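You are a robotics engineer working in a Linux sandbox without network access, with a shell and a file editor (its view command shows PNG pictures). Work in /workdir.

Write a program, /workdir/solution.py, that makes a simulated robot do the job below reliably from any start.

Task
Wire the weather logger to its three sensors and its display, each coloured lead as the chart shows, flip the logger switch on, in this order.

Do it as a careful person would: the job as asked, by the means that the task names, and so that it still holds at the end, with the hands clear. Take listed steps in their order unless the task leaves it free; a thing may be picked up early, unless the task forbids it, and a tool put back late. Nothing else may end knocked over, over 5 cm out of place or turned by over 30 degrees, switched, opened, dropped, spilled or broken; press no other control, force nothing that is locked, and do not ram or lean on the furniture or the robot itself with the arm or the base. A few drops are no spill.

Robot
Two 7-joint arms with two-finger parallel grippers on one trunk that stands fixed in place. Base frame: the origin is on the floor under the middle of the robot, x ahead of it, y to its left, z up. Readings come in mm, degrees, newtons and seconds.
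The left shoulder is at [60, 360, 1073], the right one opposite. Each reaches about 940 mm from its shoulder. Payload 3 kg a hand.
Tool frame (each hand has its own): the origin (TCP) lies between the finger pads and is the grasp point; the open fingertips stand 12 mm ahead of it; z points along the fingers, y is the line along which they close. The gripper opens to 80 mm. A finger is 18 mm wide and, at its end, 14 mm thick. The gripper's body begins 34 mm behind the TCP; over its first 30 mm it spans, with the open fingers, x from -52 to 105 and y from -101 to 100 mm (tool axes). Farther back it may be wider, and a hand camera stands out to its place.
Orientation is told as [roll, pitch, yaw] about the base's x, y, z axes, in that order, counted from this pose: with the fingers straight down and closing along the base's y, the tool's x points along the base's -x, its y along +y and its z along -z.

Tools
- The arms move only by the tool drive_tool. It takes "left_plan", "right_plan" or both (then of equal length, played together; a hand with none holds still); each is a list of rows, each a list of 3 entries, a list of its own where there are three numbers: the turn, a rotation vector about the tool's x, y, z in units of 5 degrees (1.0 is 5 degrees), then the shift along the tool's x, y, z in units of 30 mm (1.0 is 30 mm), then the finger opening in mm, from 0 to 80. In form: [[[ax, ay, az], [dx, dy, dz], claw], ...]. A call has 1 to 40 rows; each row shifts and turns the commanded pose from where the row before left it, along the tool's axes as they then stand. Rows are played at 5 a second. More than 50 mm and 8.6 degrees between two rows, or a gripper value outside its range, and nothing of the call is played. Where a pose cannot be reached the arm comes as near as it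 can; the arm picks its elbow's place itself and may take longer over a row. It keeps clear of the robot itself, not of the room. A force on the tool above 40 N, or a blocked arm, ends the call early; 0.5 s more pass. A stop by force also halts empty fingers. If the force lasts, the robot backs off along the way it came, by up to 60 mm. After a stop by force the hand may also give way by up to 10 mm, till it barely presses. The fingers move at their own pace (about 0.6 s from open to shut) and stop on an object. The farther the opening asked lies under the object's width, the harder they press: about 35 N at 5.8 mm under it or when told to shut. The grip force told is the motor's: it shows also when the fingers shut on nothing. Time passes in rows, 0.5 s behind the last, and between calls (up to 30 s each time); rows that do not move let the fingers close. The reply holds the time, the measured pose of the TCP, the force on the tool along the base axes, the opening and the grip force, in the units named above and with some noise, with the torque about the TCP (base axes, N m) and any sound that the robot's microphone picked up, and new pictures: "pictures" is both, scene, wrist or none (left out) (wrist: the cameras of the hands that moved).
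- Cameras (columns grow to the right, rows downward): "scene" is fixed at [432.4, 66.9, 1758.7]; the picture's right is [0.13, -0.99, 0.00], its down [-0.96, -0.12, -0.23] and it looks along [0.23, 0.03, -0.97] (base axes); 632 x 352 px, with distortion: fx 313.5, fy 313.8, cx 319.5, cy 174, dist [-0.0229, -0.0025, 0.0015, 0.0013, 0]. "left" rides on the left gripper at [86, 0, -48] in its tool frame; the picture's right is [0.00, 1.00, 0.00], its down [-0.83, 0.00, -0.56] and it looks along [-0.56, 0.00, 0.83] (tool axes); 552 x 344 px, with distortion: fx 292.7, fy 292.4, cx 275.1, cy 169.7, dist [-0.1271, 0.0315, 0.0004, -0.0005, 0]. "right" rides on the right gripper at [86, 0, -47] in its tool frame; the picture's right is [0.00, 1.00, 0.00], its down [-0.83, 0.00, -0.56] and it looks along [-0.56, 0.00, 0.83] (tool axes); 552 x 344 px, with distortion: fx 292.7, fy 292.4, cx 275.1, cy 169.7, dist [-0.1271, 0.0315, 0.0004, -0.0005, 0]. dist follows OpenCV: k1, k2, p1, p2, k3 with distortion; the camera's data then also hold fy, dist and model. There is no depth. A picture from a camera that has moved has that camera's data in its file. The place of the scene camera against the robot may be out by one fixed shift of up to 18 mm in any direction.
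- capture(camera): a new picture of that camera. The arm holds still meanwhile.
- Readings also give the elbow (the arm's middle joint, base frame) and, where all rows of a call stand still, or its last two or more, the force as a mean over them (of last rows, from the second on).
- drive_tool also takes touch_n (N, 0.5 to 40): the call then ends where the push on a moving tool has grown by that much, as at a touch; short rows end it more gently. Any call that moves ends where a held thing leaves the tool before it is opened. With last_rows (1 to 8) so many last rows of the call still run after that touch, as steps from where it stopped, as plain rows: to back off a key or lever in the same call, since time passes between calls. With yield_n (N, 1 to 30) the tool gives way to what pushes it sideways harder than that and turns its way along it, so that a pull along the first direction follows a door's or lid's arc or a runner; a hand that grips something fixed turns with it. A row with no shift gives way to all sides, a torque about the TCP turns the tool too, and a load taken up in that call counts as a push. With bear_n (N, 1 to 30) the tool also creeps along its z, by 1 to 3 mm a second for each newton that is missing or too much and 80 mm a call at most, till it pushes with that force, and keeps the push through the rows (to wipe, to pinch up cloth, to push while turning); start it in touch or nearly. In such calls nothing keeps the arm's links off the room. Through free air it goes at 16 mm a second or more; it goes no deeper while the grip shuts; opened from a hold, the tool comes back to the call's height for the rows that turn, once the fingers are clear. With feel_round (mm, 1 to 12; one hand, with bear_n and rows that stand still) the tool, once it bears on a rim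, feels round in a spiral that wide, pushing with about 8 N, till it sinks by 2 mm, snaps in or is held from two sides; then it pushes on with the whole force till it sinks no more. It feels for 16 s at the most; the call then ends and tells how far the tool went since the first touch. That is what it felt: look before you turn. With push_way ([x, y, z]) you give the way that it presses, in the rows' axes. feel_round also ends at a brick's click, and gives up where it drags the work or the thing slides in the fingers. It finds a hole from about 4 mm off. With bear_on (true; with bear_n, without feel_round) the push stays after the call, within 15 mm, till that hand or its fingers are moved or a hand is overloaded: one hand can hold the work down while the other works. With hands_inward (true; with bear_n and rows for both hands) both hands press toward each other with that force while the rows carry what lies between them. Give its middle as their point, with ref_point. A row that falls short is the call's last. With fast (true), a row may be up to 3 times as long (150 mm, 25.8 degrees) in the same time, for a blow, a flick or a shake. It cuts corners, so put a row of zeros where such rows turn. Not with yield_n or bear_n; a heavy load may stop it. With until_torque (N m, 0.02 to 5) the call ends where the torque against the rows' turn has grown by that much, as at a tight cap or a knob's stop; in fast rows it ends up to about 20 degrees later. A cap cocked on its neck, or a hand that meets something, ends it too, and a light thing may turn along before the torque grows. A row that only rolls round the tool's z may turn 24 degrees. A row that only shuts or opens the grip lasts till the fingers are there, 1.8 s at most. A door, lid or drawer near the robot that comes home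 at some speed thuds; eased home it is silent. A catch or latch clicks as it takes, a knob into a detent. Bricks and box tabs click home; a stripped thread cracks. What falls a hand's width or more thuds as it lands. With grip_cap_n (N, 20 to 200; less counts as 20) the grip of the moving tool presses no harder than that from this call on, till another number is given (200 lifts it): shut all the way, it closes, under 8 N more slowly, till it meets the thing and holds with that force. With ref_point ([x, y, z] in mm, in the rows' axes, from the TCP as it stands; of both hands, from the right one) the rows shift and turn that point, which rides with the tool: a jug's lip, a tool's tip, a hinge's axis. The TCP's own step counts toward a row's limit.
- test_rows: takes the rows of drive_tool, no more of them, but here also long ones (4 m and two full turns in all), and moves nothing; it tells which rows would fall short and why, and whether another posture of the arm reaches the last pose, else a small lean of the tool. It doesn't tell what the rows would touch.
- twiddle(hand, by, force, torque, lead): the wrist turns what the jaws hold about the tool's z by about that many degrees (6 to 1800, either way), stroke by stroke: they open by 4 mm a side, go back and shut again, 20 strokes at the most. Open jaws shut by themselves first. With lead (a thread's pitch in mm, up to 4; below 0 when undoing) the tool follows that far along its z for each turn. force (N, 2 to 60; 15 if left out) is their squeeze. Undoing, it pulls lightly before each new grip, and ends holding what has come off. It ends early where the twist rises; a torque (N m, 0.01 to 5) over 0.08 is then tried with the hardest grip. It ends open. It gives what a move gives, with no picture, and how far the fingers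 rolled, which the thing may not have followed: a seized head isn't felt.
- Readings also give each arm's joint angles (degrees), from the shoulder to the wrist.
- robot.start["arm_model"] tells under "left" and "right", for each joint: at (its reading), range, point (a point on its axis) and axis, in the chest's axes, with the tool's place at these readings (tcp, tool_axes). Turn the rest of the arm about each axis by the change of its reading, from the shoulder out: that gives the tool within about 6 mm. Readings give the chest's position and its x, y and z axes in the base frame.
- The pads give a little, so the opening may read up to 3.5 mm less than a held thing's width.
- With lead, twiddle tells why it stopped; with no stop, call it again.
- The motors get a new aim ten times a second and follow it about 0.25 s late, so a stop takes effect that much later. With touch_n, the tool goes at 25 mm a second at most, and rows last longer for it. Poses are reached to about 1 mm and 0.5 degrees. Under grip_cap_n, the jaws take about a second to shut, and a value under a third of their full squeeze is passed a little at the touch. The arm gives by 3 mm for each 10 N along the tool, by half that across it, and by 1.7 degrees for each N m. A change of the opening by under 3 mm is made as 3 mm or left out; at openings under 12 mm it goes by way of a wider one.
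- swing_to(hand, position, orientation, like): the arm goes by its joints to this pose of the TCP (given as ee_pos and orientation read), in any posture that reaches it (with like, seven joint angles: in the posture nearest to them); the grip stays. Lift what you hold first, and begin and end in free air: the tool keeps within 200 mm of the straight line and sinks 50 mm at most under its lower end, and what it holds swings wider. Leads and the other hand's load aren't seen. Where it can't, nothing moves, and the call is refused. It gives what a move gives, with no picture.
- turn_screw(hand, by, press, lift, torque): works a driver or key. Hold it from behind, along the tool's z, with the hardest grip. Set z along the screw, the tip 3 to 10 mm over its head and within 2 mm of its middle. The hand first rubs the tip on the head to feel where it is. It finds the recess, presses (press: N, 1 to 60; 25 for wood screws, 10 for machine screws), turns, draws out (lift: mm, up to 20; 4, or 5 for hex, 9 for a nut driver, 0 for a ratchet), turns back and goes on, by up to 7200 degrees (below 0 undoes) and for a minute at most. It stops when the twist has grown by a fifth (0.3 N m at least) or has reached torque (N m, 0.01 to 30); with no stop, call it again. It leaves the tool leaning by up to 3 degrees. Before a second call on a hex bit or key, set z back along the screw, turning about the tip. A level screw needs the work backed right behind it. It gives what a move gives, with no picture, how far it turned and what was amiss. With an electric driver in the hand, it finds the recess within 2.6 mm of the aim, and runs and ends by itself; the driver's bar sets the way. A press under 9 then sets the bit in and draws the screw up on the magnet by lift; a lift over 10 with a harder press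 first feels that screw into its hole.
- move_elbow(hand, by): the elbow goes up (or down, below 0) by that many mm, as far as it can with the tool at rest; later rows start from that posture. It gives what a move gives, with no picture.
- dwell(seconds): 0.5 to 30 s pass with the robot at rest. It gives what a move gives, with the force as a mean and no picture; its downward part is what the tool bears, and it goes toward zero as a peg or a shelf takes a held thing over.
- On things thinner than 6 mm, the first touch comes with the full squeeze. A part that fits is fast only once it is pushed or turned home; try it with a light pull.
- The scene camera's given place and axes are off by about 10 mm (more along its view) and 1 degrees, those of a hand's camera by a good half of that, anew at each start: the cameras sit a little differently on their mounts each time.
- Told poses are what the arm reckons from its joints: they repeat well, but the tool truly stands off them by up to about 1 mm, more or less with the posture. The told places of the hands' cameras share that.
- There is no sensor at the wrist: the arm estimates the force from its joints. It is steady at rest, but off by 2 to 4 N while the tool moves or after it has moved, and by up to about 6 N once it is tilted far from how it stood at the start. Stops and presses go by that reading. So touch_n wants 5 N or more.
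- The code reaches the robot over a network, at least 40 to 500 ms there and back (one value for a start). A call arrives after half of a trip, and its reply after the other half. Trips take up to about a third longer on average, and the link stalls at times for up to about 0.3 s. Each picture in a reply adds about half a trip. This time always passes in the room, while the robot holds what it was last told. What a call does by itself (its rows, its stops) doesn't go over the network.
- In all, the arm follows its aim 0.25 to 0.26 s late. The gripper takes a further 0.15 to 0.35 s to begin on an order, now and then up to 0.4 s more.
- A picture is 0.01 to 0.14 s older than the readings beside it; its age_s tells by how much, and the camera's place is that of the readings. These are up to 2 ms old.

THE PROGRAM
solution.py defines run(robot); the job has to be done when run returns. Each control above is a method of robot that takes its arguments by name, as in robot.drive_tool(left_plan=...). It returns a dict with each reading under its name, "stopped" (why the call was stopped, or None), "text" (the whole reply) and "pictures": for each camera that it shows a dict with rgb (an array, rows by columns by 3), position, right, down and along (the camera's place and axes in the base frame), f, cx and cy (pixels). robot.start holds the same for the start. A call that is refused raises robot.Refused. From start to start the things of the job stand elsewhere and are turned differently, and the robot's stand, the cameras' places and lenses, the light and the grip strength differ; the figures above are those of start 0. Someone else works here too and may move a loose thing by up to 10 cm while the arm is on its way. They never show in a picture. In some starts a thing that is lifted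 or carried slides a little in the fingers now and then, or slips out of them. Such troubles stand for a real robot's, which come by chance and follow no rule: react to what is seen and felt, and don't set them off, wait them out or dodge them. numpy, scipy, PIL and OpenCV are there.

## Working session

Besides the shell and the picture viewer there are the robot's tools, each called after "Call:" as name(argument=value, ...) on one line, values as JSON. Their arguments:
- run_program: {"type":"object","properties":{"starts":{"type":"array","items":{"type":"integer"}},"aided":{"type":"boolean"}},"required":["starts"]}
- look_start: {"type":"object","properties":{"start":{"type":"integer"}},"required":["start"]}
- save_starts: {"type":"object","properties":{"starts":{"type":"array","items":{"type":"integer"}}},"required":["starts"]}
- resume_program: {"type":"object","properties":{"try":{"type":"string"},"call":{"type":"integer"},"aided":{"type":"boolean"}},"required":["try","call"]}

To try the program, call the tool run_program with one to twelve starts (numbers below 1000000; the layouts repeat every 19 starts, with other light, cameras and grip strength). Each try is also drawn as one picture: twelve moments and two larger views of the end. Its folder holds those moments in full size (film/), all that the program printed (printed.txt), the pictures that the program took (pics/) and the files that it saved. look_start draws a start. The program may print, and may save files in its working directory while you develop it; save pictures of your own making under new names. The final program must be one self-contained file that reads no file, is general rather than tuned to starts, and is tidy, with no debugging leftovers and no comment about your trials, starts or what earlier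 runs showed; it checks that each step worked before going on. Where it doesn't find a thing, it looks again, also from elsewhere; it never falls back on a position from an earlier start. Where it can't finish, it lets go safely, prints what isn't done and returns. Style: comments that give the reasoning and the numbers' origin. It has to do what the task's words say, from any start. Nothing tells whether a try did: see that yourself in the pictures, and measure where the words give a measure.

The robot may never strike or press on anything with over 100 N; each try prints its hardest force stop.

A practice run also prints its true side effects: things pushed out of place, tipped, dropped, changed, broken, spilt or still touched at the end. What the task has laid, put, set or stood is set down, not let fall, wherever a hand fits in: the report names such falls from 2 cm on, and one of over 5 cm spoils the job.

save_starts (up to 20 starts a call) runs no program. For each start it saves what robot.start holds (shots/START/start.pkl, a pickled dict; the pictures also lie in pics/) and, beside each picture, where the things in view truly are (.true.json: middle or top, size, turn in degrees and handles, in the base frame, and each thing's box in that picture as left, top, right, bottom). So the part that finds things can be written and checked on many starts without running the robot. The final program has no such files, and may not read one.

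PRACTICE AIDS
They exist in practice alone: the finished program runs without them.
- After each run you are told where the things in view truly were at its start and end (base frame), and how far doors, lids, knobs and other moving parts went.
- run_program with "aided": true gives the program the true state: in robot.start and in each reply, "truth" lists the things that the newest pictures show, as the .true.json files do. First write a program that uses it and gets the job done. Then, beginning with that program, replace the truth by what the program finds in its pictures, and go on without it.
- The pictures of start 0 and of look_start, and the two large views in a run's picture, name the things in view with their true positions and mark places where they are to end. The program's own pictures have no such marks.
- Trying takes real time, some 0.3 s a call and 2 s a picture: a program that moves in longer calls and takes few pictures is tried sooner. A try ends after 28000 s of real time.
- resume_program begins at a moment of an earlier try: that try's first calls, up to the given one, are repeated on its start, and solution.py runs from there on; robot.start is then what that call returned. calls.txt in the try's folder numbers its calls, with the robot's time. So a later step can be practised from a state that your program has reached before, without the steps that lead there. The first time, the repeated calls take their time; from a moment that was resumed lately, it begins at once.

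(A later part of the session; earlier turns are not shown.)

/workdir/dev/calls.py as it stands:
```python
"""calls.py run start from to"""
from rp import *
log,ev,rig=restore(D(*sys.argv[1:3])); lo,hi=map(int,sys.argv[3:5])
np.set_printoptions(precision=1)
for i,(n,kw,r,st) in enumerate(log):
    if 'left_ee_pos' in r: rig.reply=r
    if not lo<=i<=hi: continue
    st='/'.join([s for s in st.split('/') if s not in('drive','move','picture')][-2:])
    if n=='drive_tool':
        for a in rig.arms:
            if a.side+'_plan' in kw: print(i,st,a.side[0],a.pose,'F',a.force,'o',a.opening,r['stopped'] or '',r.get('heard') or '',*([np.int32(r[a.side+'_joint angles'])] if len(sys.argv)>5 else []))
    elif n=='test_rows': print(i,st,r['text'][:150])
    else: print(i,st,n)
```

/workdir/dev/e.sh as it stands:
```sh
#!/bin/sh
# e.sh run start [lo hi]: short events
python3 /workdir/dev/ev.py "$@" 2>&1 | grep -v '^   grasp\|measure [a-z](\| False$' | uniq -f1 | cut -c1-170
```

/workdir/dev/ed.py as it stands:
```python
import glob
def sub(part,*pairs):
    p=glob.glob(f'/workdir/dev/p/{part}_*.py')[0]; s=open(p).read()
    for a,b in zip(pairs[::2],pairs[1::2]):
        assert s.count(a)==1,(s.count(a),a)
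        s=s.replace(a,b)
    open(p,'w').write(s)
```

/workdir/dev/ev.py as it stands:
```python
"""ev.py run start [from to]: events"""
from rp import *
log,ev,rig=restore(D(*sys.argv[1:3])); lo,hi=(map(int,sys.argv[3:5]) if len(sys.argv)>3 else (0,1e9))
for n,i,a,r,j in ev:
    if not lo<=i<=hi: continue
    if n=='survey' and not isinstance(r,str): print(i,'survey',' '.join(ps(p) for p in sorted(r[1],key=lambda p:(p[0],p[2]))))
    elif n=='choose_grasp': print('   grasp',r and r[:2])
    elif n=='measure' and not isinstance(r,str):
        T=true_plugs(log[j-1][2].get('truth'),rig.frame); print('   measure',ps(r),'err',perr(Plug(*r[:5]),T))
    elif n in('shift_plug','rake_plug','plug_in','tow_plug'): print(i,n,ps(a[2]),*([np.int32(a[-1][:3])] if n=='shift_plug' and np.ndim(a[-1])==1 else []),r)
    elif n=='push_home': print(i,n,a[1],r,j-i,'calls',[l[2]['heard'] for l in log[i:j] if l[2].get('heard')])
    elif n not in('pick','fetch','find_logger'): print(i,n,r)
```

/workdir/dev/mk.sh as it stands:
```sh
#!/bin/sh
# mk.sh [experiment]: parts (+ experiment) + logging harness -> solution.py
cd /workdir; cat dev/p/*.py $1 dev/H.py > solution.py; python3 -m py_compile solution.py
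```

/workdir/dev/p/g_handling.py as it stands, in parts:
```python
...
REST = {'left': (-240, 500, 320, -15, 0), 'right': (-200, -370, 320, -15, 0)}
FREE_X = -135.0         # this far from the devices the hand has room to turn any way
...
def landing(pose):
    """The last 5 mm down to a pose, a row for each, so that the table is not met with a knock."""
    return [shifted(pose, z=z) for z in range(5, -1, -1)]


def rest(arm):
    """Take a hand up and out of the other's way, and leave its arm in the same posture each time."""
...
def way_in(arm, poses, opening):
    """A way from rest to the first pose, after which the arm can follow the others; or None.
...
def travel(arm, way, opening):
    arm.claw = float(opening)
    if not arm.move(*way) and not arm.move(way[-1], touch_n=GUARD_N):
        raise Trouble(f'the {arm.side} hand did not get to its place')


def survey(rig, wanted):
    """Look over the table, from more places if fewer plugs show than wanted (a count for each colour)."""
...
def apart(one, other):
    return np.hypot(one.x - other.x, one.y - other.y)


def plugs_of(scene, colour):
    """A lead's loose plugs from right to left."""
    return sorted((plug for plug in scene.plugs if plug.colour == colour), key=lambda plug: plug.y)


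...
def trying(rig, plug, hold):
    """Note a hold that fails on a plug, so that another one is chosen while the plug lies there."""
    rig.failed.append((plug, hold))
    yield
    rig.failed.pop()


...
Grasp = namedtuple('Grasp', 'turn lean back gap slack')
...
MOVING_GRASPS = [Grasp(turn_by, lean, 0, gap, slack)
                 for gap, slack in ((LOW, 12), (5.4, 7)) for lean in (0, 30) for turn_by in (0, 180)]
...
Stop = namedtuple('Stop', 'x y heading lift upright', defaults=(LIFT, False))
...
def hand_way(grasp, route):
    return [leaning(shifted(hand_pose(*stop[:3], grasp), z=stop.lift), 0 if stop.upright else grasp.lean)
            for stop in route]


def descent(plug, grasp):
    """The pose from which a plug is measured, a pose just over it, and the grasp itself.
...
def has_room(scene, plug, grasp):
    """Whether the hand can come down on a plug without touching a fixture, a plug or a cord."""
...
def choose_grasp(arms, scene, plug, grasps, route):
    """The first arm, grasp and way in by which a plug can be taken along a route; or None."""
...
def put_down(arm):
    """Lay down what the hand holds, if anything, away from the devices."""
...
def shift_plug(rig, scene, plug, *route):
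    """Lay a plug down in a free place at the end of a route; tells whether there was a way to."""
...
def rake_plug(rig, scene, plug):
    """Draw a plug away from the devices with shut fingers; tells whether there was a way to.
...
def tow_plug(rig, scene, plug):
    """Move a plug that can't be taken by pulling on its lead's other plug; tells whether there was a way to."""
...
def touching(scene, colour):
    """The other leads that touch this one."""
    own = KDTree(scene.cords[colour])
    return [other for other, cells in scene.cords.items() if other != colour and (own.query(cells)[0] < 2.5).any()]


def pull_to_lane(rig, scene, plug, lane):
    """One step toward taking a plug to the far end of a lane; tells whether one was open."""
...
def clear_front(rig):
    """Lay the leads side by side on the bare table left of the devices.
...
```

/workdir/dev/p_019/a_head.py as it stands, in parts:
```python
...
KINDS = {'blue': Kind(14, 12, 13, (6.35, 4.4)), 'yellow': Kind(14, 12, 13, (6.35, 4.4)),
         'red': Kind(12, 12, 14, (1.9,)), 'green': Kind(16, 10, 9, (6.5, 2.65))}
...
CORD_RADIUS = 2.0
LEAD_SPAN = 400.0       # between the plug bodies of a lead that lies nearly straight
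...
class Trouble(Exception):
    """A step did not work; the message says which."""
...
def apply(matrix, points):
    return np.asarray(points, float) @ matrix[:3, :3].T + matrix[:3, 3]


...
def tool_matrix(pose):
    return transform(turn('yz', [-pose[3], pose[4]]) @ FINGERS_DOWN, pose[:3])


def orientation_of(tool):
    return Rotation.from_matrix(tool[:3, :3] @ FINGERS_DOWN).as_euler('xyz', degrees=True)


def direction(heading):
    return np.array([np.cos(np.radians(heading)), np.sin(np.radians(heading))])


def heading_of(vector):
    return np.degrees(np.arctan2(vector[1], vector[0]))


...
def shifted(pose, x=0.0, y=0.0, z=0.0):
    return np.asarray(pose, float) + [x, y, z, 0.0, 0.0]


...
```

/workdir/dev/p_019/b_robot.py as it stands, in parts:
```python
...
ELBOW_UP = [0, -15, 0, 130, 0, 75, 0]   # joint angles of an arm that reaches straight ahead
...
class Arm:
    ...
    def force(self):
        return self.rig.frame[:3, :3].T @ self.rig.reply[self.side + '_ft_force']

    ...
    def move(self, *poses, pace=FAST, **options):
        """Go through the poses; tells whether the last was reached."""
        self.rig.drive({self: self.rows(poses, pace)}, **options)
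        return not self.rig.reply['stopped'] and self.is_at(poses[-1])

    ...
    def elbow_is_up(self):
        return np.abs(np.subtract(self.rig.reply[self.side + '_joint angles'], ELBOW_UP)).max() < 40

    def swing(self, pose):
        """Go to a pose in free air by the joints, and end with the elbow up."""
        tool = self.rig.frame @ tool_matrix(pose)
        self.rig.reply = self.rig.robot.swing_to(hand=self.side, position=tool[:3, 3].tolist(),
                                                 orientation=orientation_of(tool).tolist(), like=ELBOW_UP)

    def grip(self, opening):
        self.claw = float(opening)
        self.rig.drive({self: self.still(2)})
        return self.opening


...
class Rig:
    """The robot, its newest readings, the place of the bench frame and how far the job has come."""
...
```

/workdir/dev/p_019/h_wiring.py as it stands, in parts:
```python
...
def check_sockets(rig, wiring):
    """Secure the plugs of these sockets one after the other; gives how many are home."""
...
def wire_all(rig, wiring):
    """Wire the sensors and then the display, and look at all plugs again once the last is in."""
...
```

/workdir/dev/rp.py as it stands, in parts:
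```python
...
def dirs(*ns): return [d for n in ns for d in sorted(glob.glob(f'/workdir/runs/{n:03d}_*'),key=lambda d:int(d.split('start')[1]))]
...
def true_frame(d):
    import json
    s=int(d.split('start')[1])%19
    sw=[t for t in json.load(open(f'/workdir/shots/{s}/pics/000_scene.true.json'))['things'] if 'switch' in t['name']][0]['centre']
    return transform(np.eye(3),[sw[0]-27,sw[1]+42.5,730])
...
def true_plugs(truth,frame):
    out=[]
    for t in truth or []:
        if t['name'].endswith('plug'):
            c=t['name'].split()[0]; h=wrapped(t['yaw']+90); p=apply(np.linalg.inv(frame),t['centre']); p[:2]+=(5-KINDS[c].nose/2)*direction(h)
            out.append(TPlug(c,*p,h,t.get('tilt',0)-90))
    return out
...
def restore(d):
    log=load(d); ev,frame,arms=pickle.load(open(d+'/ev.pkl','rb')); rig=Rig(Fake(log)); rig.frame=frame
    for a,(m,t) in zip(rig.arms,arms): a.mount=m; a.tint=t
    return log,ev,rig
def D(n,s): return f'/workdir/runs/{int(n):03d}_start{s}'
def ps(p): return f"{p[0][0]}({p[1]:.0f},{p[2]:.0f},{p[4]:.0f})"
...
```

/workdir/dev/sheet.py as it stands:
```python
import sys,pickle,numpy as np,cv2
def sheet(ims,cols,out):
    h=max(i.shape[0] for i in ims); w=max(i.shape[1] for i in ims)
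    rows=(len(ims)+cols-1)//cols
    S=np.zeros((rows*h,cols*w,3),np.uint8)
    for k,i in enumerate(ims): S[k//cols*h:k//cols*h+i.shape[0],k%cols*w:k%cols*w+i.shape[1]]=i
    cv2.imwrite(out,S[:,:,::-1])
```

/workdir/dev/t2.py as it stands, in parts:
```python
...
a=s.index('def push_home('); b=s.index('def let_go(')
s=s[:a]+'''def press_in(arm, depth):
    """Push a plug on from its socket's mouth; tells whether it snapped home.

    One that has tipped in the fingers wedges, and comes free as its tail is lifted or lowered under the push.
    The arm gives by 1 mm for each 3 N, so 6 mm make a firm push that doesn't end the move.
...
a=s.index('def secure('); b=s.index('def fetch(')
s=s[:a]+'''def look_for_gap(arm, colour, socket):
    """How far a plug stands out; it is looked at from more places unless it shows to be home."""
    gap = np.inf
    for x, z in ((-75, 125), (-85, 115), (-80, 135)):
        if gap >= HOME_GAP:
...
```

```bash
cd /workdir/dev && cat >> rp.py <<'E'
def scene_at(R,i):
    log,ev,rig=R; e=[e for e in ev if e[0]=='survey' and e[1]==i][0]; rig.robot.i=i-1
    rig.reply=[l[2] for l in log[:i] if 'left_ee_pos' in l[2]][-1]
    return survey(rig,e[2][1])
E
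python3 - <<'E'
from rp import *
R=restore(D(20,145))
for i in (86,106,166,218):
    sc=scene_at(R,i); print(i,sc.under,{c:touching(sc,c) for c in KINDS},sc.cords['green'][:,1].max())
p=plugs_of(sc,'green')[0]; print([has_room(sc,p,g) for g in MOVING_GRASPS])
for d in dirs(16,19,20):
    R=restore(d); ev=R[1]
    for k,e in enumerate(ev):
        if e[0]=='pull_apart':
            i=[x[1] for x in ev[:k] if x[0]=='survey'][-1]; sc=scene_at(R,i); print(d[-12:],i,e[2][2:4],e[3],sc.under,[ps(p) for p in sorted(sc.plugs) if p.colour in e[2][2:4]])
E
```

```text
86 ['green'] {'blue': [], 'yellow': [], 'red': ['green'], 'green': ['red']} 179.0
106 [] {'blue': [], 'yellow': ['red'], 'red': ['yellow'], 'green': []} 357.0
166 ['green'] {'blue': [], 'yellow': ['green'], 'red': [], 'green': ['yellow']} 443.0
218 [] {'blue': [], 'yellow': [], 'red': [], 'green': []} 75.0
[np.True_, np.True_, np.True_, np.True_, np.True_, np.True_, np.True_, np.True_, np.True_, np.True_, np.True_, np.True_]
016_start106 117 ['green', 'yellow'] True ['yellow', 'green'] ['g(-152,777,91)', 'g(-146,379,-110)', 'y(-96,265,-76)', 'y(35,425,-40)']
016_start107 98 ['yellow', 'red'] False ['red', 'green'] ['r(-133,413,-77)', 'r(-40,18,-73)', 'y(-150,777,92)', 'y(-130,375,-100)']
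016_start107 110 ['yellow', 'red'] True ['red', 'green'] ['r(-133,413,-78)', 'r(-82,36,-47)', 'y(-150,778,93)', 'y(-130,375,-101)']
020_start144 118 ['green', 'yellow'] True ['yellow', 'green'] ['g(-150,779,92)', 'g(-147,381,-110)', 'y(-99,268,-77)']
020_start145 106 ['red', 'yellow'] True [] ['r(-221,778,90)', 'r(-171,380,-82)', 'y(-153,411,-100)', 'y(-152,807,88)']
020_start145 166 ['yellow', 'green'] True ['green'] ['g(-161,419,118)', 'g(-82,28,-83)', 'y(-152,376,-102)', 'y(-149,777,90)']
020_start151 182 ['yellow', 'red'] True ['yellow', 'red'] ['r(-204,170,-84)', 'r(-108,484,3)', 'y(-239,382,-110)', 'y(-222,779,91)']
```

```bash
cd /workdir/dev && cat slide.py | head -30; python3 - <<'E'
from rp import *
for d in dirs(11,12,13,15,16,19):
    log,ev,rig=restore(d)
    for e in ev:
        if e[0] in('plug_in','shift_plug') and 'opening 0.0' in str(e[3]):
            j=e[4]-1; side='left' if 'left_plan' in log[j][1] else 'right'; a=getattr(rig,side)
            rig.reply=log[j][2]; p=a.pose; k=j-1
            while 'left_ee_pos' not in log[k][2]: k-=1
            rig.reply=log[k][2]; print(d[-12:],e[0],j,log[j][3][-25:],np.int32(a.pose),np.int32(p),log[j][2]['stopped'])
E
```

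```text
"""slide.py run [starts]: change of the held plug's true place in the tool frame during each hold"""
from rp import *
np.set_printoptions(precision=1)
for d in ([D(sys.argv[1],s) for s in sys.argv[2:]] or dirs(int(sys.argv[1]))):
    log,ev,rig=restore(d); hold={}
    for i,(n,kw,r,st) in enumerate(log):
        if n!='drive_tool': continue
        rig.reply=r
        if r['stopped'] and 'left the tool' in r['stopped']: print(d[-8:],i,'LOST',st.split('/')[-4:-2])
        for a in rig.arms:
            if a.side+'_plan' not in kw: continue
            held=kw[a.side+'_plan'][-1][2]==0 and a.opening>5
            T=[t for t in true_plugs(r.get('truth'),rig.frame) if np.linalg.norm(np.array(t[1:4])-a.pose[:3])<30]
            if held and T:
                p=np.array([*apply(np.linalg.inv(a.tool),T[0][1:4]),abs(T[0].pitch)+a.pose[3]])
                if a.side in hold and (np.linalg.norm((p-hold[a.side])[:3])>1.9): print(d[-8:],i,T[0].colour,st.split('/')[-4:-2],hold[a.side],'->',p)
                hold[a.side]=p
            elif not held: hold.pop(a.side,None)
s/011_start5 plug_in 298 /plug_in/carry/move/drive [-276  335   55    0  119] [-248  237   55    0   55] stopped in row 10 (left hand): the held thing left the tool; the commanded pose is now the measured one
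s/011_start5 plug_in 472 /plug_in/carry/move/drive [-271   33   56    0  118] [-228  -24   56    0    0] stopped in row 18 (right hand): the held thing left the tool; the commanded pose is now the measured one
/013_start49 plug_in 460 /plug_in/carry/move/drive [-209  285   55    0  111] [-214  272   55    0   84] stopped in row 4 (left hand): the held thing left the tool; the commanded pose is now the measured one
/015_start78 plug_in 337 /plug_in/carry/move/drive [-278  336   55    0  120] [-227  150   55    0    0] stopped in row 19 (left hand): the held thing left the tool; the commanded pose is now the measured one
/019_start91 plug_in 288 /plug_in/carry/move/drive [-275  339   55    0  119] [-233  166   55    0   10] stopped in row 17 (left hand): the held thing left the tool; the commanded pose is now the measured one
/019_start97 plug_in 518 /plug_in/carry/move/drive [-274   30   57    0  120] [-247   -1   57    0   51] stopped in row 11 (right hand): the held thing left the tool; the commanded pose is now the measured one
```

```bash
cd /workdir; tail -5 runs/020_start142/calls.txt; python3 - <<'E'
import sys; sys.path.insert(0,'dev')
from rp import *
log,ev,rig=restore(D(20,142))
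open('dev/e11.py','w').write('''

def run(robot):
    global _RIG
    rig = _RIG = Rig(robot); rig.frame = np.array(%r); arm = rig.left; pose = REST['left']
    def j(t): print(t, np.int32(arm.pose), np.int32(rig.reply['left_joint angles']))
    def sw(p, like):
        tool = rig.frame @ tool_matrix(p)
        try:
            rig.reply = robot.swing_to(hand='left', position=tool[:3, 3].tolist(), orientation=orientation_of(tool).tolist(), like=list(like)); return True
        except robot.Refused as e: return False
    j('start'); flipped = list(rig.reply['left_joint angles'])
    for name, p in [('same', pose), ('same', pose), ('same', pose), ('x+60', shifted(pose, x=60)), ('z+60', shifted(pose, z=60)), ('y+80', shifted(pose, y=80)), ('z-40', shifted(pose, z=-40)), ('x+120', shifted(pose, x=120))]:
        ok = sw(p, ELBOW_UP); j(name + ' ' + str(ok))
        if ok and arm.elbow_is_up():
            j(' back ' + str(sw(pose, flipped) or sw(pose, flipped)))
''' % rig.frame.tolist())
E
sh dev/mk.sh dev/e11.py
```

```text
584 1218.4 s drive_tool
585 1220.9 s drive_tool
586 1222.7 s drive_tool
587 1223.9 s drive_tool
588 1228.8 s drive_tool
```

Call:
resume_program(try="020_start142", call=588, aided=true)

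```text
start 142: the program ran to its end; ended at 1298 s after 18 calls; force stops 0; side effects: none; picture: runs/021_start142/film.png
truly, at the start (base frame, mm): blue lead middle [451.0, 134.0, 733.0]; blue plug middle [452.0, 337.0, 736.0], turned 0.0 degrees; blue plug middle [450.0, -70.0, 736.0], turned 180.0 degrees; red lead middle [507.0, 100.0, 733.0]; red plug middle [505.0, 304.0, 736.0], turned 0.0 degrees; red plug middle [509.0, -104.0, 736.0], turned -180.0 degrees; yellow lead middle [554.0, 66.0, 733.0]; yellow plug middle [560.0, 270.0, 736.0], turned -2.0 degrees; yellow plug middle [548.0, -137.0, 736.0], turned 178.0 degrees; green lead middle [595.0, 51.0, 733.0]; green plug middle [604.0, 252.0, 735.0], turned -3.0 degrees; green plug middle [585.0, -151.0, 735.0], turned 177.0 degrees; logger switch middle [677.0, 40.0, 815.0], slid to 0.0 (shut 0.0, open 22.0)
truly, at the end (base frame, mm): blue lead middle [531.0, 196.0, 753.0]; blue plug middle [638.0, 232.0, 775.0], turned -91.0 degrees; blue plug middle [638.0, 157.0, 775.0], turned -90.0 degrees; red lead middle [533.0, -28.0, 753.0]; red plug middle [639.0, 7.0, 775.0], turned -90.0 degrees; red plug middle [639.0, -68.0, 775.0], turned -90.0 degrees; yellow lead middle [454.0, 138.0, 743.0]; yellow plug middle [377.0, 266.0, 736.0], turned -34.0 degrees; yellow plug middle [638.0, 107.0, 775.0], turned -90.0 degrees; green lead middle [576.0, 660.0, 733.0]; green plug middle [569.0, 861.0, 735.0], turned 0.0 degrees; green plug middle [585.0, 459.0, 735.0], turned -178.0 degrees; logger switch middle [677.0, 40.0, 815.0], slid to 0.0 (shut 0.0, open 22.0)
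truly, parts that move: logger switch slides from 0 (shut) to 22 (open) mm: 0 at the start, 0 to 0 on the way, 0 at the end
start [-238  498  321  -15    0] [ 108   18 -139  135    3   71  -35]
same True [-239  499  319  -15    0] [-12 -14 -16 135 -11  72 -22]
 back True [-239  500  320  -15    0] [ 102   20 -134  135    5   72  -38]
same True [-239  500  319  -15    0] [-11 -14 -16 134 -11  72 -22]
 back True [-240  499  319  -15    0] [ 102   20 -134  135    5   71  -38]
same True [-239  499  319  -15    0] [-12 -14 -16 135 -11  72 -23]
 back True [-239  500  320  -15    0] [ 101   20 -133  135    6   71  -38]
x+60 True [-180  500  319  -15    0] [ -4  -5 -21 125  -8  73 -21]
 back True [-240  500  320  -15    0] [ 102   20 -134  135    6   71  -38]
z+60 True [-239  500  380  -14    0] [ -7 -17 -20 128 -12  82 -21]
 back True [-239  500  320  -14    0] [ 102   20 -134  135    5   71  -38]
y+80 True [-239  580  319  -14    0] [ -7  -7 -29 127 -12  71 -30]
 back True [-239  499  320  -15    0] [ 101   20 -134  135    5   71  -37]
z-40 True [-239  500  280  -14    0] [-12 -11 -16 138 -11  66 -22]
 back True [-239  500  320  -15    0] [ 102   20 -134  135    5   71  -37]
x+120 True [-120  500  320  -14    0] [-19   4  -3 114  -5  75 -21]
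 back True [-240  500  319  -14    0] [ 102   20 -134  135    6   71  -38]
```

```bash
cd /workdir/dev && cat > e.py <<'E'
from ed import sub
sub('a', 'from contextlib import contextmanager', 'from contextlib import contextmanager, suppress')
sub('b', '''GUARD_N = 15.0 ''', '''SHOULDER = np.array([60.0, 360.0])      # the left one, in the base frame
GUARD_N = 15.0 ''',
'''    def is_at(self, pose):
''', '''    def is_cramped_at(self, pose):
        """Whether the wrist ends at a pose on the table: it needs 9 mm more reach for a degree of outward lean."""
        out = apply(self.rig.frame, pose[:3])[:2] - SHOULDER * [1, self.sign]
        return np.linalg.norm(out) < 240 + 9 * pose[3] * direction(pose[4] - heading_of(out))[0]

    def is_at(self, pose):
''')
sub('g', '''    if not (arm.is_at(pose) and arm.elbow_is_up()):
        arm.swing(pose)
''', '''    for higher in (0, 30, 60, 90):      # now and then no way is found for a swing
        if arm.is_at(pose) and arm.elbow_is_up():
            break
        with suppress(arm.rig.robot.Refused):
            arm.swing(shifted(pose, z=higher))
        arm.move(pose)
    if not arm.is_at(pose):
        raise Trouble(f'the {arm.side} hand cannot get out of the way')
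''',
'''            way = way_in(arm, poses, opening)
            if way:
                return arm, grasp, way
''', '''            way = not arm.is_cramped_at(poses[2]) and way_in(arm, poses, opening)
            if way:
                return arm, grasp, way
''',
'''# Lean, distance beyond''', '''# For a cord the fingertips go right down to the table.
CORD_GRASPS = [Grasp(turn_by, 0, 0, 0.0, 10) for turn_by in (0, 180)]
# Lean, distance beyond''',
'''LANES_X = (''', '''def along_cord(scene, plug):
    """Spots on the cord behind a plug, 15 mm apart and pointing toward it, each with its length of cord."""
    cells, spot = scene.cords[plug.colour][:, :2], plug
    for length in range(15, 240, 15):
        near = cells[np.linalg.norm(cells - [spot.x, spot.y] + 15 * direction(spot.heading), axis=1) < 10]
        if len(near) < 10:
            return
        x, y = near.mean(0)
        spot = spot._replace(x=x, y=y, heading=heading_of([spot.x - x, spot.y - y]))
        yield spot, length


def drag_cord(rig, scene, plug):
    """Draw a plug that can't be taken into the open by its cord; tells whether there was a way to."""
    twins = [other for other in scene.wired if other.colour == plug.colour]
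    for spot, length in along_cord(scene, plug):
        straight = heading_of([spot.x - plug.x, spot.y - plug.y])
        outward = np.clip(straight + np.sign(straight) * 40, -180, 180)
        route = [Stop(spot.x, spot.y, spot.heading),
                 Stop(*[plug.x, plug.y] + (length + 90) * direction(outward), spot.heading)]
        slack = all(apart(route[-1], twin) < LEAD_SPAN - length - 40 for twin in twins)
        if length < 45 or route[-1].x < -340 or route[-1].y < -260 or not slack:
            continue
        choice = choose_grasp(rig.arms if plug.y > 0 else rig.arms[::-1], scene, spot, CORD_GRASPS, route)
        if choice:
            arm, grasp, way = choice
            with trying(rig, spot, grasp):
                travel(arm, way, KINDS[plug.colour].width + grasp.slack)
                _, over, pose = descent(spot, grasp)
                arm.move(over, *landing(pose), touch_n=GUARD_N)
                if not (arm.is_at(pose) and 1 < arm.grip(0) < 2 * CORD_RADIUS + 1):
                    raise Trouble(f'the {plug.colour} cord is not between the fingers')
            arm.move(*hand_way(grasp, route), touch_n=GUARD_N)
            put_down(arm)
            return True
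    return False


LANES_X = (''',
'arm.claw == 0 and arm.opening > 3:', 'arm.claw == 0 and arm.opening > 1:',
'''def loosen(rig, scene, colour):
    """Work on a lead's right end where its left plug can't be got at; tells whether there was a way to."""
    plugs = plugs_of(scene, colour)
    if len(plugs) == 1:     # the other one is hidden, at the far end of the cord
        x, y, _ = max(scene.cords[colour], key=lambda cell: abs(cell[1] - plugs[0].y))
        plugs.append(plugs[0]._replace(x=x, y=y))
    return bool(plugs) and (tow_plug(rig, scene, plugs[-1]) or rake_plug(rig, scene, plugs[0]))
''', '''def loosen(rig, scene, colour, lane):
    """Move a lead in any other way where its left plug can't be got at; tells whether there was one."""
    plugs = plugs_of(scene, colour)
    if not plugs:
        return False
    stuck = plugs[-1]
    if len(plugs) == 1:     # the other one is hidden, at the far end of the cord
        x, y, _ = max(scene.cords[colour], key=lambda cell: abs(cell[1] - stuck.y))
        stuck = stuck._replace(x=x, y=y)
    return (tow_plug(rig, scene, stuck) or rake_plug(rig, scene, plugs[0])
            or any(drag_cord(rig, scene, plug) for plug in plugs if plug.x > FREE_X)
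            or pull_to_lane(rig, scene, plugs[0], lane))
''',
'loosen(rig, scene, colour) for', 'loosen(rig, scene, colour, lanes[colour]) for',
'''    if not any(shift_plug(rig, scene, plug, back) for plug in plugs_of(scene, other)):
        return False
''', '''    crossed = colour in scene.under or other in scene.under
    if not (crossed and any(shift_plug(rig, scene, plug, back) for plug in plugs_of(scene, other) if plug.heading < 0)):
        return False
''')
E
python3 e.py; cd ..; awk 'length>120{print FILENAME": "FNR}' dev/p/*.py
cat > dev/mkres.py <<'E'
"""mkres.py run start call [stage]: experiment file that goes on with the job from a moment of an earlier try"""
from rp import *
out='\n\n_STATES = {}\n'
for arg in sys.argv[1:]:
    run,s,call=arg.split(':'); log,ev,rig=restore(D(run,s)); t=[l[2] for l in log[:int(call)+1] if 'left_ee_pos' in l[2]][-1]['time']
    out+='_STATES[%r] = (%r, %r)\n'%(t,rig.frame.tolist(),[(a.mount.tolist(),np.array(a.tint).tolist()) for a in rig.arms])
out+='''
def run(robot):
    global _RIG
    rig = _RIG = Rig(robot)
    frame, arms = _STATES[min(_STATES, key=lambda t: abs(t - robot.start['time']))]
    rig.frame = np.array(frame)
    for a, (m, t) in zip(rig.arms, arms): a.mount, a.tint = np.array(m), np.array(t)
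    wiring = {c: np.array([[0, d, 45.], [0, p, 45.]]) for c, d, p in (('yellow', 232, 25), ('blue', 150, 75), ('red', -150, -75), ('green', -232, -25))}
    try:
        for a in rig.arms: rest(a)
        if not check_sockets(rig, wiring): clear_front(rig)
        wire_all(rig, wiring); print('wired')
    except Trouble as t: print('FAILED', t)
'''
open('/workdir/dev/e12.py','w').write(out)
E
for s in 133 137 139 151; do sh dev/e.sh 20 $s 240 500 | grep -A3 'push_home.*EXC' | head -12; done
```

```text
361 push_home red EXC the red plug is not held by its sides (opening 0.0 mm) 4 calls []
368 survey b(-218,376,-88) b(-217,778,89) g(-81,333,-89) g(-80,738,88) r(-37,-75,-35) y(-138,375,-88) y(-149,777,91)
373 survey b(-218,376,-87) b(-218,779,88) g(-81,333,-88) g(-80,738,89) r(-36,-77,-36) y(-138,376,-88) y(-149,777,90)
378 survey b(-218,376,-88) b(-217,779,89) g(-81,333,-89) g(-79,738,89) r(-37,-75,-36) y(-138,375,-89) y(-148,777,91)
247 push_home red EXC the red plug is not held by its sides (opening 0.0 mm) 4 calls []
253 survey b(-295,376,-89) b(-292,780,89) g(-68,379,-87) g(-83,782,90) r(-23,-160,-17) r(-295,124,121) y(-158,379,-91) y(-153,780,91)
258 tow_plug r(-23,-160,-17) True
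258 shift_plug r(-295,124,121) [-330  161  133] True
296 push_home blue EXC the blue plug is not held by its sides (opening 0.0 mm) 4 calls []
303 survey b(-37,149,-30) g(-73,379,-89) g(-81,784,89) y(-150,394,-90) y(-151,793,91)
308 survey b(-37,149,-30) g(-74,379,-89) g(-80,784,88) y(-151,394,-90) y(-151,793,92)
313 survey b(-37,149,-30) g(-74,379,-89) g(-81,783,89) y(-151,394,-90) y(-151,793,92)
405 push_home blue EXC the blue plug is not held by its sides (opening 0.0 mm) 4 calls []
412 survey b(-44,144,-34) g(-64,377,-87) g(-80,780,90) y(-244,243,-91) y(-231,644,89)
417 survey b(-45,143,-35) g(-64,377,-87) g(-80,780,89) y(-245,244,-93) y(-231,644,89)
422 survey b(-44,143,-35) g(-64,377,-88) g(-80,780,91) y(-245,243,-92) y(-230,644,89)
```

```bash
cd /workdir/dev && grep -c drag_cord p/g_handling.py && cat > e.py <<'E'
from ed import sub
sub('h', '''            or any(tow_plug(rig, scene, other) for other in [*near, plug]))
''', '''            or any(tow_plug(rig, scene, other) for other in [*near, plug])
            or drag_cord(rig, scene, plug))
''')
E
python3 e.py; python3 mkres.py 20:133:367 20:139:302 20:151:411 20:137:348 20:145:217; cd ..; sh dev/mk.sh dev/e12.py
```

```text
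2
```

Call:
resume_program(try="020_start139", call=302, aided=true)

```text
start 139: the program ran to its end; ended at 1179 s after 259 calls; force stops 0; side effects: none; picture: runs/022_start139/film.png
truly, at the start (base frame, mm): blue lead middle [452.0, -60.0, 733.0]; blue plug middle [476.0, 142.0, 736.0], turned -7.0 degrees; blue plug middle [428.0, -262.0, 736.0], turned 173.0 degrees; red lead middle [529.0, -103.0, 733.0]; red plug middle [513.0, 99.0, 736.0], turned 1.0 degrees; red plug middle [541.0, -305.0, 736.0], turned -179.0 degrees; yellow lead middle [569.0, -12.0, 734.0]; yellow plug middle [557.0, 191.0, 736.0], turned -1.0 degrees; yellow plug middle [603.0, -212.0, 736.0], turned -166.0 degrees; green lead middle [587.0, -85.0, 733.0]; green plug middle [588.0, 117.0, 735.0], turned 0.0 degrees; green plug middle [585.0, -286.0, 735.0], turned 180.0 degrees; logger switch middle [677.0, -110.0, 815.0], slid to 0.0 (shut 0.0, open 22.0)
truly, at the end (base frame, mm): blue lead middle [532.0, 47.0, 752.0]; blue plug middle [638.0, 82.0, 775.0], turned -90.0 degrees; blue plug middle [638.0, 7.0, 775.0], turned -90.0 degrees; red lead middle [534.0, -177.0, 752.0]; red plug middle [639.0, -143.0, 775.0], turned -90.0 degrees; red plug middle [639.0, -218.0, 775.0], turned -90.0 degrees; yellow lead middle [542.0, 55.0, 758.0]; yellow plug middle [638.0, 164.0, 775.0], turned -90.0 degrees; yellow plug middle [638.0, -43.0, 775.0], turned -90.0 degrees; green lead middle [542.0, -204.0, 757.0]; green plug middle [636.0, -93.0, 775.0], turned -90.0 degrees; green plug middle [636.0, -300.0, 775.0], turned -90.0 degrees; logger switch middle [677.0, -110.0, 815.0], slid to 0.0 (shut 0.0, open 22.0)
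truly, parts that move: logger switch slides from 0 (shut) to 22 (open) mm: 0 at the start, 0 to 0 on the way, 0 at the end
wired
```

```bash
cd /workdir; sh dev/e.sh 22 139 0 110; python3 dev/calls.py 22 139 30 75 | grep -i 'drag_cord\|put_down' | cut -c1-150
```

```text
6 standing_out inf
12 standing_out -1.0
14 standing_out inf
34 standing_out 0.25
36 standing_out 1.25
38 standing_out inf
43 survey b(-37,150,-30) g(-74,379,-89) g(-81,784,89) y(-151,394,-90) y(-151,793,93)
57 survey b(-133,152,-11) g(-73,379,-89) g(-81,784,89) y(-151,394,-90) y(-151,793,92)
62 plug_in b(-133,152,-11) True
77 push_home blue None 7 calls ['snap']
88 standing_out -0.0
89 survey g(-74,379,-88) g(-81,783,90) y(-151,393,-91) y(-151,793,92)
94 plug_in y(-151,393,-91) True
110 push_home yellow None 7 calls ['snap']
49 drag_cord/travel l [-87.1 177.5  92.5   0.1 -18.8] F [0.1 0.5 1.1] o 23.0  
50 fetch/drag_cord l [-86.7 179.5  12.6  -0.1 -19.2] F [0.3 2.3 2.3] o 23.0  
51 drag_cord/grip l [-86.7 179.5  12.6  -0.1 -19.2] F [0.8 2.  1.3] o 2.4  
52 fetch/drag_cord l [-186.6  149.9   34.1   -0.   -18.7] F [-0.1  0.   0.4] o 2.4  
53 drag_cord/put_down l [-187.1  149.5   14.2   -0.   -18.7] F [-0.3 -1.   1.3] o 2.4  
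54 put_down/grip l [-187.1  149.6   14.2   -0.   -18.7] F [-0.4 -1.2  1.6] o 11.4  
55 drag_cord/put_down l [-186.8  149.9   44.2   -0.   -18.7] F [0.  0.3 1.4] o 11.4  
```

Call:
resume_program(try="020_start137", call=348, aided=true)

```text
start 137: the program ran to its end; ended at 1791 s after 438 calls; force stops 0; side effects: none; picture: runs/023_start137/film.png
truly, at the start (base frame, mm): blue lead middle [523.0, -38.0, 733.0]; blue plug middle [565.0, 161.0, 736.0], turned -12.0 degrees; blue plug middle [480.0, -237.0, 736.0], turned 168.0 degrees; red lead middle [615.0, -23.0, 733.0]; red plug middle [611.0, 181.0, 736.0], turned 1.0 degrees; red plug middle [618.0, -227.0, 736.0], turned -179.0 degrees; yellow lead middle [667.0, 74.0, 733.0]; yellow plug middle [692.0, 276.0, 736.0], turned -7.0 degrees; yellow plug middle [642.0, -127.0, 736.0], turned 173.0 degrees; green lead middle [688.0, -16.0, 733.0]; green plug middle [690.0, 186.0, 735.0], turned -1.0 degrees; green plug middle [684.0, -217.0, 735.0], turned 179.0 degrees; logger switch middle [777.0, -60.0, 815.0], slid to 0.0 (shut 0.0, open 22.0)
truly, at the end (base frame, mm): blue lead middle [632.0, 93.0, 752.0]; blue plug middle [738.0, 132.0, 775.0], turned -90.0 degrees; blue plug middle [738.0, 57.0, 775.0], turned -89.0 degrees; red lead middle [643.0, -102.0, 753.0]; red plug middle [739.0, -168.0, 775.0], turned -90.0 degrees; red plug middle [739.0, -93.0, 775.0], turned -90.0 degrees; yellow lead middle [642.0, 105.0, 758.0]; yellow plug middle [738.0, 214.0, 775.0], turned -90.0 degrees; yellow plug middle [738.0, 7.0, 775.0], turned -90.0 degrees; green lead middle [643.0, -153.0, 755.0]; green plug middle [736.0, -43.0, 775.0], turned -90.0 degrees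; green plug middle [736.0, -250.0, 775.0], turned -90.0 degrees; logger switch middle [777.0, -60.0, 815.0], slid to 0.0 (shut 0.0, open 22.0)
truly, parts that move: logger switch slides from 0 (shut) to 22 (open) mm: 0 at the start, 0 to 0 on the way, 0 at the end
Setback: the blue plug is not held by its sides (opening 0.0 mm)
Setback: the blue plug did not go into its socket
wired
```

Call:
resume_program(try="020_start145", call=217, aided=true)

```text
start 145: the program ran to its end; ended at 1685 s after 462 calls; force stops 0; side effects: none; picture: runs/024_start145/film.png
truly, at the start (base frame, mm): blue lead middle [442.0, 8.0, 733.0]; blue plug middle [425.0, 211.0, 736.0], turned 5.0 degrees; blue plug middle [460.0, -195.0, 736.0], turned -175.0 degrees; red lead middle [567.0, 60.0, 733.0]; red plug middle [517.0, 257.0, 736.0], turned 16.0 degrees; red plug middle [610.0, -139.0, 736.0], turned -166.0 degrees; yellow lead middle [591.0, 96.0, 736.0]; yellow plug middle [576.0, 296.0, 736.0], turned 11.0 degrees; yellow plug middle [565.0, -102.0, 736.0], turned 171.0 degrees; green lead middle [602.0, -11.0, 733.0]; green plug middle [600.0, 191.0, 735.0], turned 0.0 degrees; green plug middle [602.0, -212.0, 735.0], turned -180.0 degrees; logger switch middle [677.0, -10.0, 815.0], slid to 0.0 (shut 0.0, open 22.0)
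truly, at the end (base frame, mm): blue lead middle [532.0, 146.0, 752.0]; blue plug middle [638.0, 182.0, 775.0], turned -90.0 degrees; blue plug middle [638.0, 107.0, 775.0], turned -90.0 degrees; red lead middle [533.0, -78.0, 752.0]; red plug middle [639.0, -43.0, 775.0], turned -90.0 degrees; red plug middle [639.0, -118.0, 775.0], turned -90.0 degrees; yellow lead middle [542.0, 159.0, 757.0]; yellow plug middle [638.0, 264.0, 775.0], turned -90.0 degrees; yellow plug middle [638.0, 57.0, 775.0], turned -90.0 degrees; green lead middle [543.0, -106.0, 757.0]; green plug middle [636.0, -200.0, 775.0], turned -90.0 degrees; green plug middle [636.0, 7.0, 775.0], turned -90.0 degrees; logger switch middle [677.0, -10.0, 815.0], slid to 0.0 (shut 0.0, open 22.0)
truly, parts that move: logger switch slides from 0 (shut) to 22 (open) mm: 0 at the start, 0 to 0 on the way, 0 at the end
wired
```

```bash
cd /workdir; sh dev/e.sh 23 137 40 290 | grep -v 'standing_out' | cut -c1-120; echo; sh dev/e.sh 24 145 40 160 | cut -c1-90; cat dev/ins.py | head -5
```

```text
51 survey b(-295,375,-88) b(-292,780,89) g(-69,377,-90) g(-82,782,90) r(-38,-142,-65) y(-158,377,-91) y(-152,780,90)
71 survey b(-295,376,-90) b(-292,780,89) g(-68,379,-88) g(-82,782,90) r(-314,-39,122) y(-158,379,-91) y(-152,781,88)
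76 plug_in r(-314,-39,122) True
91 push_home red None 7 calls ['snap']
103 survey b(-295,376,-89) b(-292,781,89) g(-68,379,-88) g(-82,782,89) y(-157,378,-90) y(-153,780,89)
108 plug_in b(-295,376,-89) True
124 push_home blue None 8 calls ['snap']
139 survey b(-285,342,121) g(-68,378,-88) g(-81,782,88) y(-157,378,-91) y(-152,780,90)
144 plug_in b(-285,342,121) EXC the blue plug is not held by its sides (opening 0.0 mm)
161 survey b(-257,177,64) g(-68,379,-87) g(-83,782,90) y(-158,378,-91) y(-153,780,89)
166 plug_in b(-257,177,64) EXC the blue plug did not go into its socket
181 push_home blue EXC the blue plug did not go into its socket 51 calls []
240 survey b(-120,153,-1) g(-68,379,-87) g(-83,782,90) y(-158,378,-92) y(-153,780,90)
245 plug_in b(-120,153,-1) True
260 push_home blue None 7 calls ['snap']
272 survey g(-68,379,-87) g(-82,782,89) y(-157,379,-92) y(-152,781,89)
277 plug_in y(-157,379,-92) True

40 standing_out inf
55 survey b(-273,377,-86) b(-290,778,89) g(-150,-128,-77) g(-13,-44,-72) r(-220,386,-93) r
75 survey b(-273,377,-85) b(-289,778,89) g(-167,-117,-17) g(-100,-15,-16) r(-221,385,-93) 
80 shift_plug g(-100,-15,-16) [-80 780  90] True
96 survey b(-273,377,-85) b(-289,778,89) g(-150,386,-97) g(-80,778,86) r(-220,385,-93) r(-
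101 survey b(-273,377,-85) b(-289,778,89) g(-150,386,-97) g(-80,778,86) r(-220,385,-93) r(
110 shift_plug r(-220,385,-93) [-270  -60  -50] True
124 survey b(-273,377,-85) b(-290,778,89) g(-150,386,-97) g(-81,778,86) r(-269,-62,-60) r(
129 plug_in r(-269,-62,-60) True
144 push_home red None 7 calls ['snap']
155 standing_out 0.5
158 survey b(-273,377,-85) b(-290,778,89) g(-150,386,-97) g(-81,778,86) r(-270,128,117) y(
"""ins.py run [starts]: every probe: aim offsets, depth, force, true nose offset"""
from rp import *
np.set_printoptions(precision=1)
for d in ([D(sys.argv[1],s) for s in sys.argv[2:]] or dirs(int(sys.argv[1]))):
    log,ev,rig=restore(d); tf=true_frame(d)
```

```bash
cd /workdir; python3 - <<'E'
import sys; sys.path.insert(0,'dev')
from rp import *
d=D(23,137); log,ev,rig=restore(d); tf=true_frame(d)
for i in list(range(167,200))+list(range(226,238)):
    n,kw,r,st=log[i]
    if n!='drive_tool': continue
    rig.reply=r; a=rig.left
    T=[t for t in true_plugs(r.get('truth'),tf) if t.colour=='blue' and t.y>100]
    print(i,st.split('/')[-3],a.pose.round(1),a.force.round(0),a.opening,kw.get('touch_n'),np.array(T[0][1:]).round(1) if T else '')
E
```

```text
167 travel [-260.6  170.    96.7   -0.1   64.1] [ 1. -1. -1.] 25.9 None [-257.6  176.1    6.    65.     0. ]
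169 pick [-259.2  168.8   42.5   31.9   64.6] [ 1. -1. -3.] 25.9 None [-257.6  176.1    6.    65.     0. ]
170 pick [-260.2  169.2   17.3   31.9   64.1] [ 0. -1. -3.] 25.9 15.0 [-257.6  176.1    6.    65.     0. ]
171 settle [-260.2  169.2   17.4   31.9   64.1] [ 1. -1. -3.] 25.9 None [-257.6  176.1    6.    65.     0. ]
172 settle [-260.1  169.5   16.8   32.3   64.7] [ 0. -2. -2.] 25.9 None [-257.6  176.1    6.    65.     0. ]
173 settle [-260.3  168.8   17.    32.3   64.6] [ 0. -2. -1.] 25.9 None [-257.6  176.1    6.    65.     0. ]
174 settle [-259.5  169.    16.8   31.7   64.3] [ 0. -1. -2.] 25.9 None [-257.6  176.1    6.    65.     0. ]
175 pick [-259.5  169.2   16.8   31.7   64.3] [ 0. -1. -2.] 13.1 None [-257.6  175.1    6.    65.     0. ]
176 carry [-261.   169.5   38.6   32.1   63.7] [-1. -1. -1.] 13.1 None [-258.7  176.2   28.    64.     0. ]
177 carry [-261.2  169.5   56.5    0.1   64.5] [ 1. -1. -1.] 13.1 None [-261.6  170.1   42.    65.   -31. ]
178 carry [-227.9  150.5   55.8   -0.1   -0. ] [-0. -1. -1.] 13.1 None [-227.5  149.5   41.     1.   -32. ]
179 carry [-87.5 148.7  56.4  32.2  -0.4] [-1. -0. -1.] 12.8 None [-79.5 148.5  45.    0.   17. ]
180 carry [-49.1 150.5  55.4  32.   -0.1] [ 0. -2.  0.] 12.8 None [-41.5 150.5  44.    0.   17. ]
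181 push_home [-38.4 149.7  55.8  32.   -0.1] [-0. -0. -1.] 12.8 15.0 [-30.5 149.5  44.    0.   17. ]
182 settle [-38.4 149.6  55.8  32.    0.4] [-0. -0. -1.] 12.8 None [-30.5 149.5  44.    0.   17. ]
183 settle [-37.2 150.2  55.5  32.    0.4] [-0. -1. -0.] 12.8 None [-29.5 150.5  44.    1.   17. ]
184 settle [-37.7 150.5  55.7  32.   -0.1] [ 0. -1. -1.] 12.8 None [-29.5 150.5  44.    0.   17. ]
185 settle [-38.1 149.4  55.6  32.   -0.1] [ 1. -1. -1.] 12.8 None [-30.5 149.5  44.    0.   17. ]
186 push_home [-33.1 149.4  55.   31.7  -0.4] [-1. -2. -1.] 12.8 8.0 [-25.5 149.5  43.    0.   17. ]
187 push_home [-37.6 149.2  55.7  31.9  -0. ] [ 0. -1. -0.] 12.8 None [-29.5 149.5  44.    0.   17. ]
188 push_home [-38.4 150.8  56.5  32.   -0. ] [ 1. -1. -0.] 12.8 15.0 [-30.5 150.5  45.    0.   17. ]
189 settle [-37.7 149.3  57.9  31.9  -0. ] [-1. -0. -1.] 12.8 None [-29.5 149.5  46.    0.   17. ]
190 settle [-38.2 150.9  56.7  32.   -0. ] [-1. -0.  0.] 12.8 None [-30.5 150.5  45.    0.   17. ]
191 settle [-37.6 149.6  57.1  31.9  -0. ] [-0. -1. -0.] 12.8 None [-29.5 149.5  45.    0.   17. ]
192 settle [-37.6 149.6  57.1  32.   -0. ] [-0. -1. -0.] 12.8 None [-29.5 149.5  45.    0.   17. ]
193 push_home [-33.4 150.1  56.8  32.   -0. ] [-1. -1. -0.] 12.8 8.0 [-25.5 150.5  45.    0.   17. ]
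194 push_home [-37.5 149.7  57.   32.1   0.1] [ 0. -1. -0.] 12.8 None [-29.5 149.5  46.    0.   17. ]
195 push_home [-38.5 150.2  54.6  32.1   0.1] [ 0. -1.  0.] 12.8 15.0 [-30.5 150.5  43.    0.   17. ]
196 settle [-37.3 150.   54.6  31.9  -0.1] [-0. -1.  0.] 12.8 None [-29.5 150.5  43.    0.   17. ]
197 settle [-38.2 150.4  54.5  31.9  -0.1] [-0. -1.  0.] 12.8 None [-30.5 150.5  43.    0.   17. ]
198 settle [-38.2 150.4  54.5  31.9  -0.1] [-0. -1.  0.] 12.8 None [-30.5 150.5  43.    0.   17. ]
199 settle [-37.9 149.   54.3  31.9  -0.1] [-1. -0. -1.] 12.8 None [-29.5 149.5  43.    0.   17. ]
226 settle [-38.  150.2  53.4  32.2   0.1] [-0. -2. -1.] 12.8 None [-30.5 150.5  42.    0.   18. ]
227 push_home [-30.2 149.7  51.   31.9  -0. ] [-3. -3. -3.] 12.8 8.0 [-22.5 149.5  39.    0.   17. ]
228 push [-23.4 149.5  49.7  31.   -0. ] [-0. -1. -2.] 13.1 28.0 [-22.5 149.5  39.    0.   16. ]
229 push [-22.3 149.   50.1  30.6  -0.2] [-1. -1. -3.] 13.1 28.0 [-21.5 149.5  39.    1.   15. ]
230 push [-21.3 149.   50.3  30.1  -0. ] [-1. -1. -1.] 13.1 28.0 [-21.5 149.5  40.    1.   14. ]
231 push [-21.3 149.   50.2  30.1   0.1] [-4.  0.  1.] 13.1 28.0 [-21.5 149.5  40.    1.   15. ]
232 put_down [-119.4  148.9   49.2   30.3    0.1] [ 1. -0. -1.] 13.1 30.0 [-119.5  148.5   39.     1.    14. ]
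233 put_down [-119.8  149.1   19.6   29.8   -0. ] [-0. -1.  4.] 13.1 15.0 [-119.5  148.5    9.     1.    13. ]
234 put_down [-119.9  149.2   19.6   29.8   -0. ] [ 0. -1.  0.] 22.1 None [-120.5  151.6    6.    -2.     0. ]
235 put_down [-119.5  148.7   47.4   29.8   -0. ] [ 0. -1. -0.] 22.1 None [-120.5  151.6    6.    -2.     0. ]
236 attempt [-146.8  148.4  225.4   29.8   -0. ] [ 0. -1. -2.] 22.1 15.0 [-120.5  151.6    6.    -2.     0. ]
237 rest [-240.8  501.7  318.4  -14.6    0.1] [ 1. -1. -2.] 22.1 None [-120.5  151.6    6.    -2.     0. ]
```

```bash
cd /workdir/dev && python3 - <<'E'
from ed import sub
sub('g','# now and then no way is found for a swing','# where a swing is refused, another height may open a way')
E
cd ..; cat dev/p/*.py > solution.py; python3 -m py_compile solution.py; python3 - <<'E'
import ast,re,builtins
src=open('/workdir/solution.py').read(); t=ast.parse(src)
loads={n.id for n in ast.walk(t) if isinstance(n,ast.Name) and isinstance(n.ctx,ast.Load)}|{n.attr for n in ast.walk(t) if isinstance(n,ast.Attribute)}
defs={n.name for n in ast.walk(t) if isinstance(n,(ast.FunctionDef,ast.ClassDef))}|{n.id for n in ast.walk(t) if isinstance(n,ast.Name) and isinstance(n.ctx,ast.Store)}|{(a.asname or a.name) for n in ast.walk(t) if isinstance(n,(ast.Import,ast.ImportFrom)) for a in n.names}
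args={a.arg for n in ast.walk(t) if isinstance(n,ast.arg) for a in [n]}
print('unused',defs-loads); print('undefined',{n.id for n in ast.walk(t) if isinstance(n,ast.Name)}-defs-args-set(dir(builtins)))
print([i+1 for i,l in enumerate(src.split('\n')) if len(l)>120], len(src.split('\n')))
E
rm -rf dev/p_025; cp -r dev/p dev/p_025
```

```text
unused {'_', '__init__', 'run'}
undefined {'trouble'}
[] 1444
```

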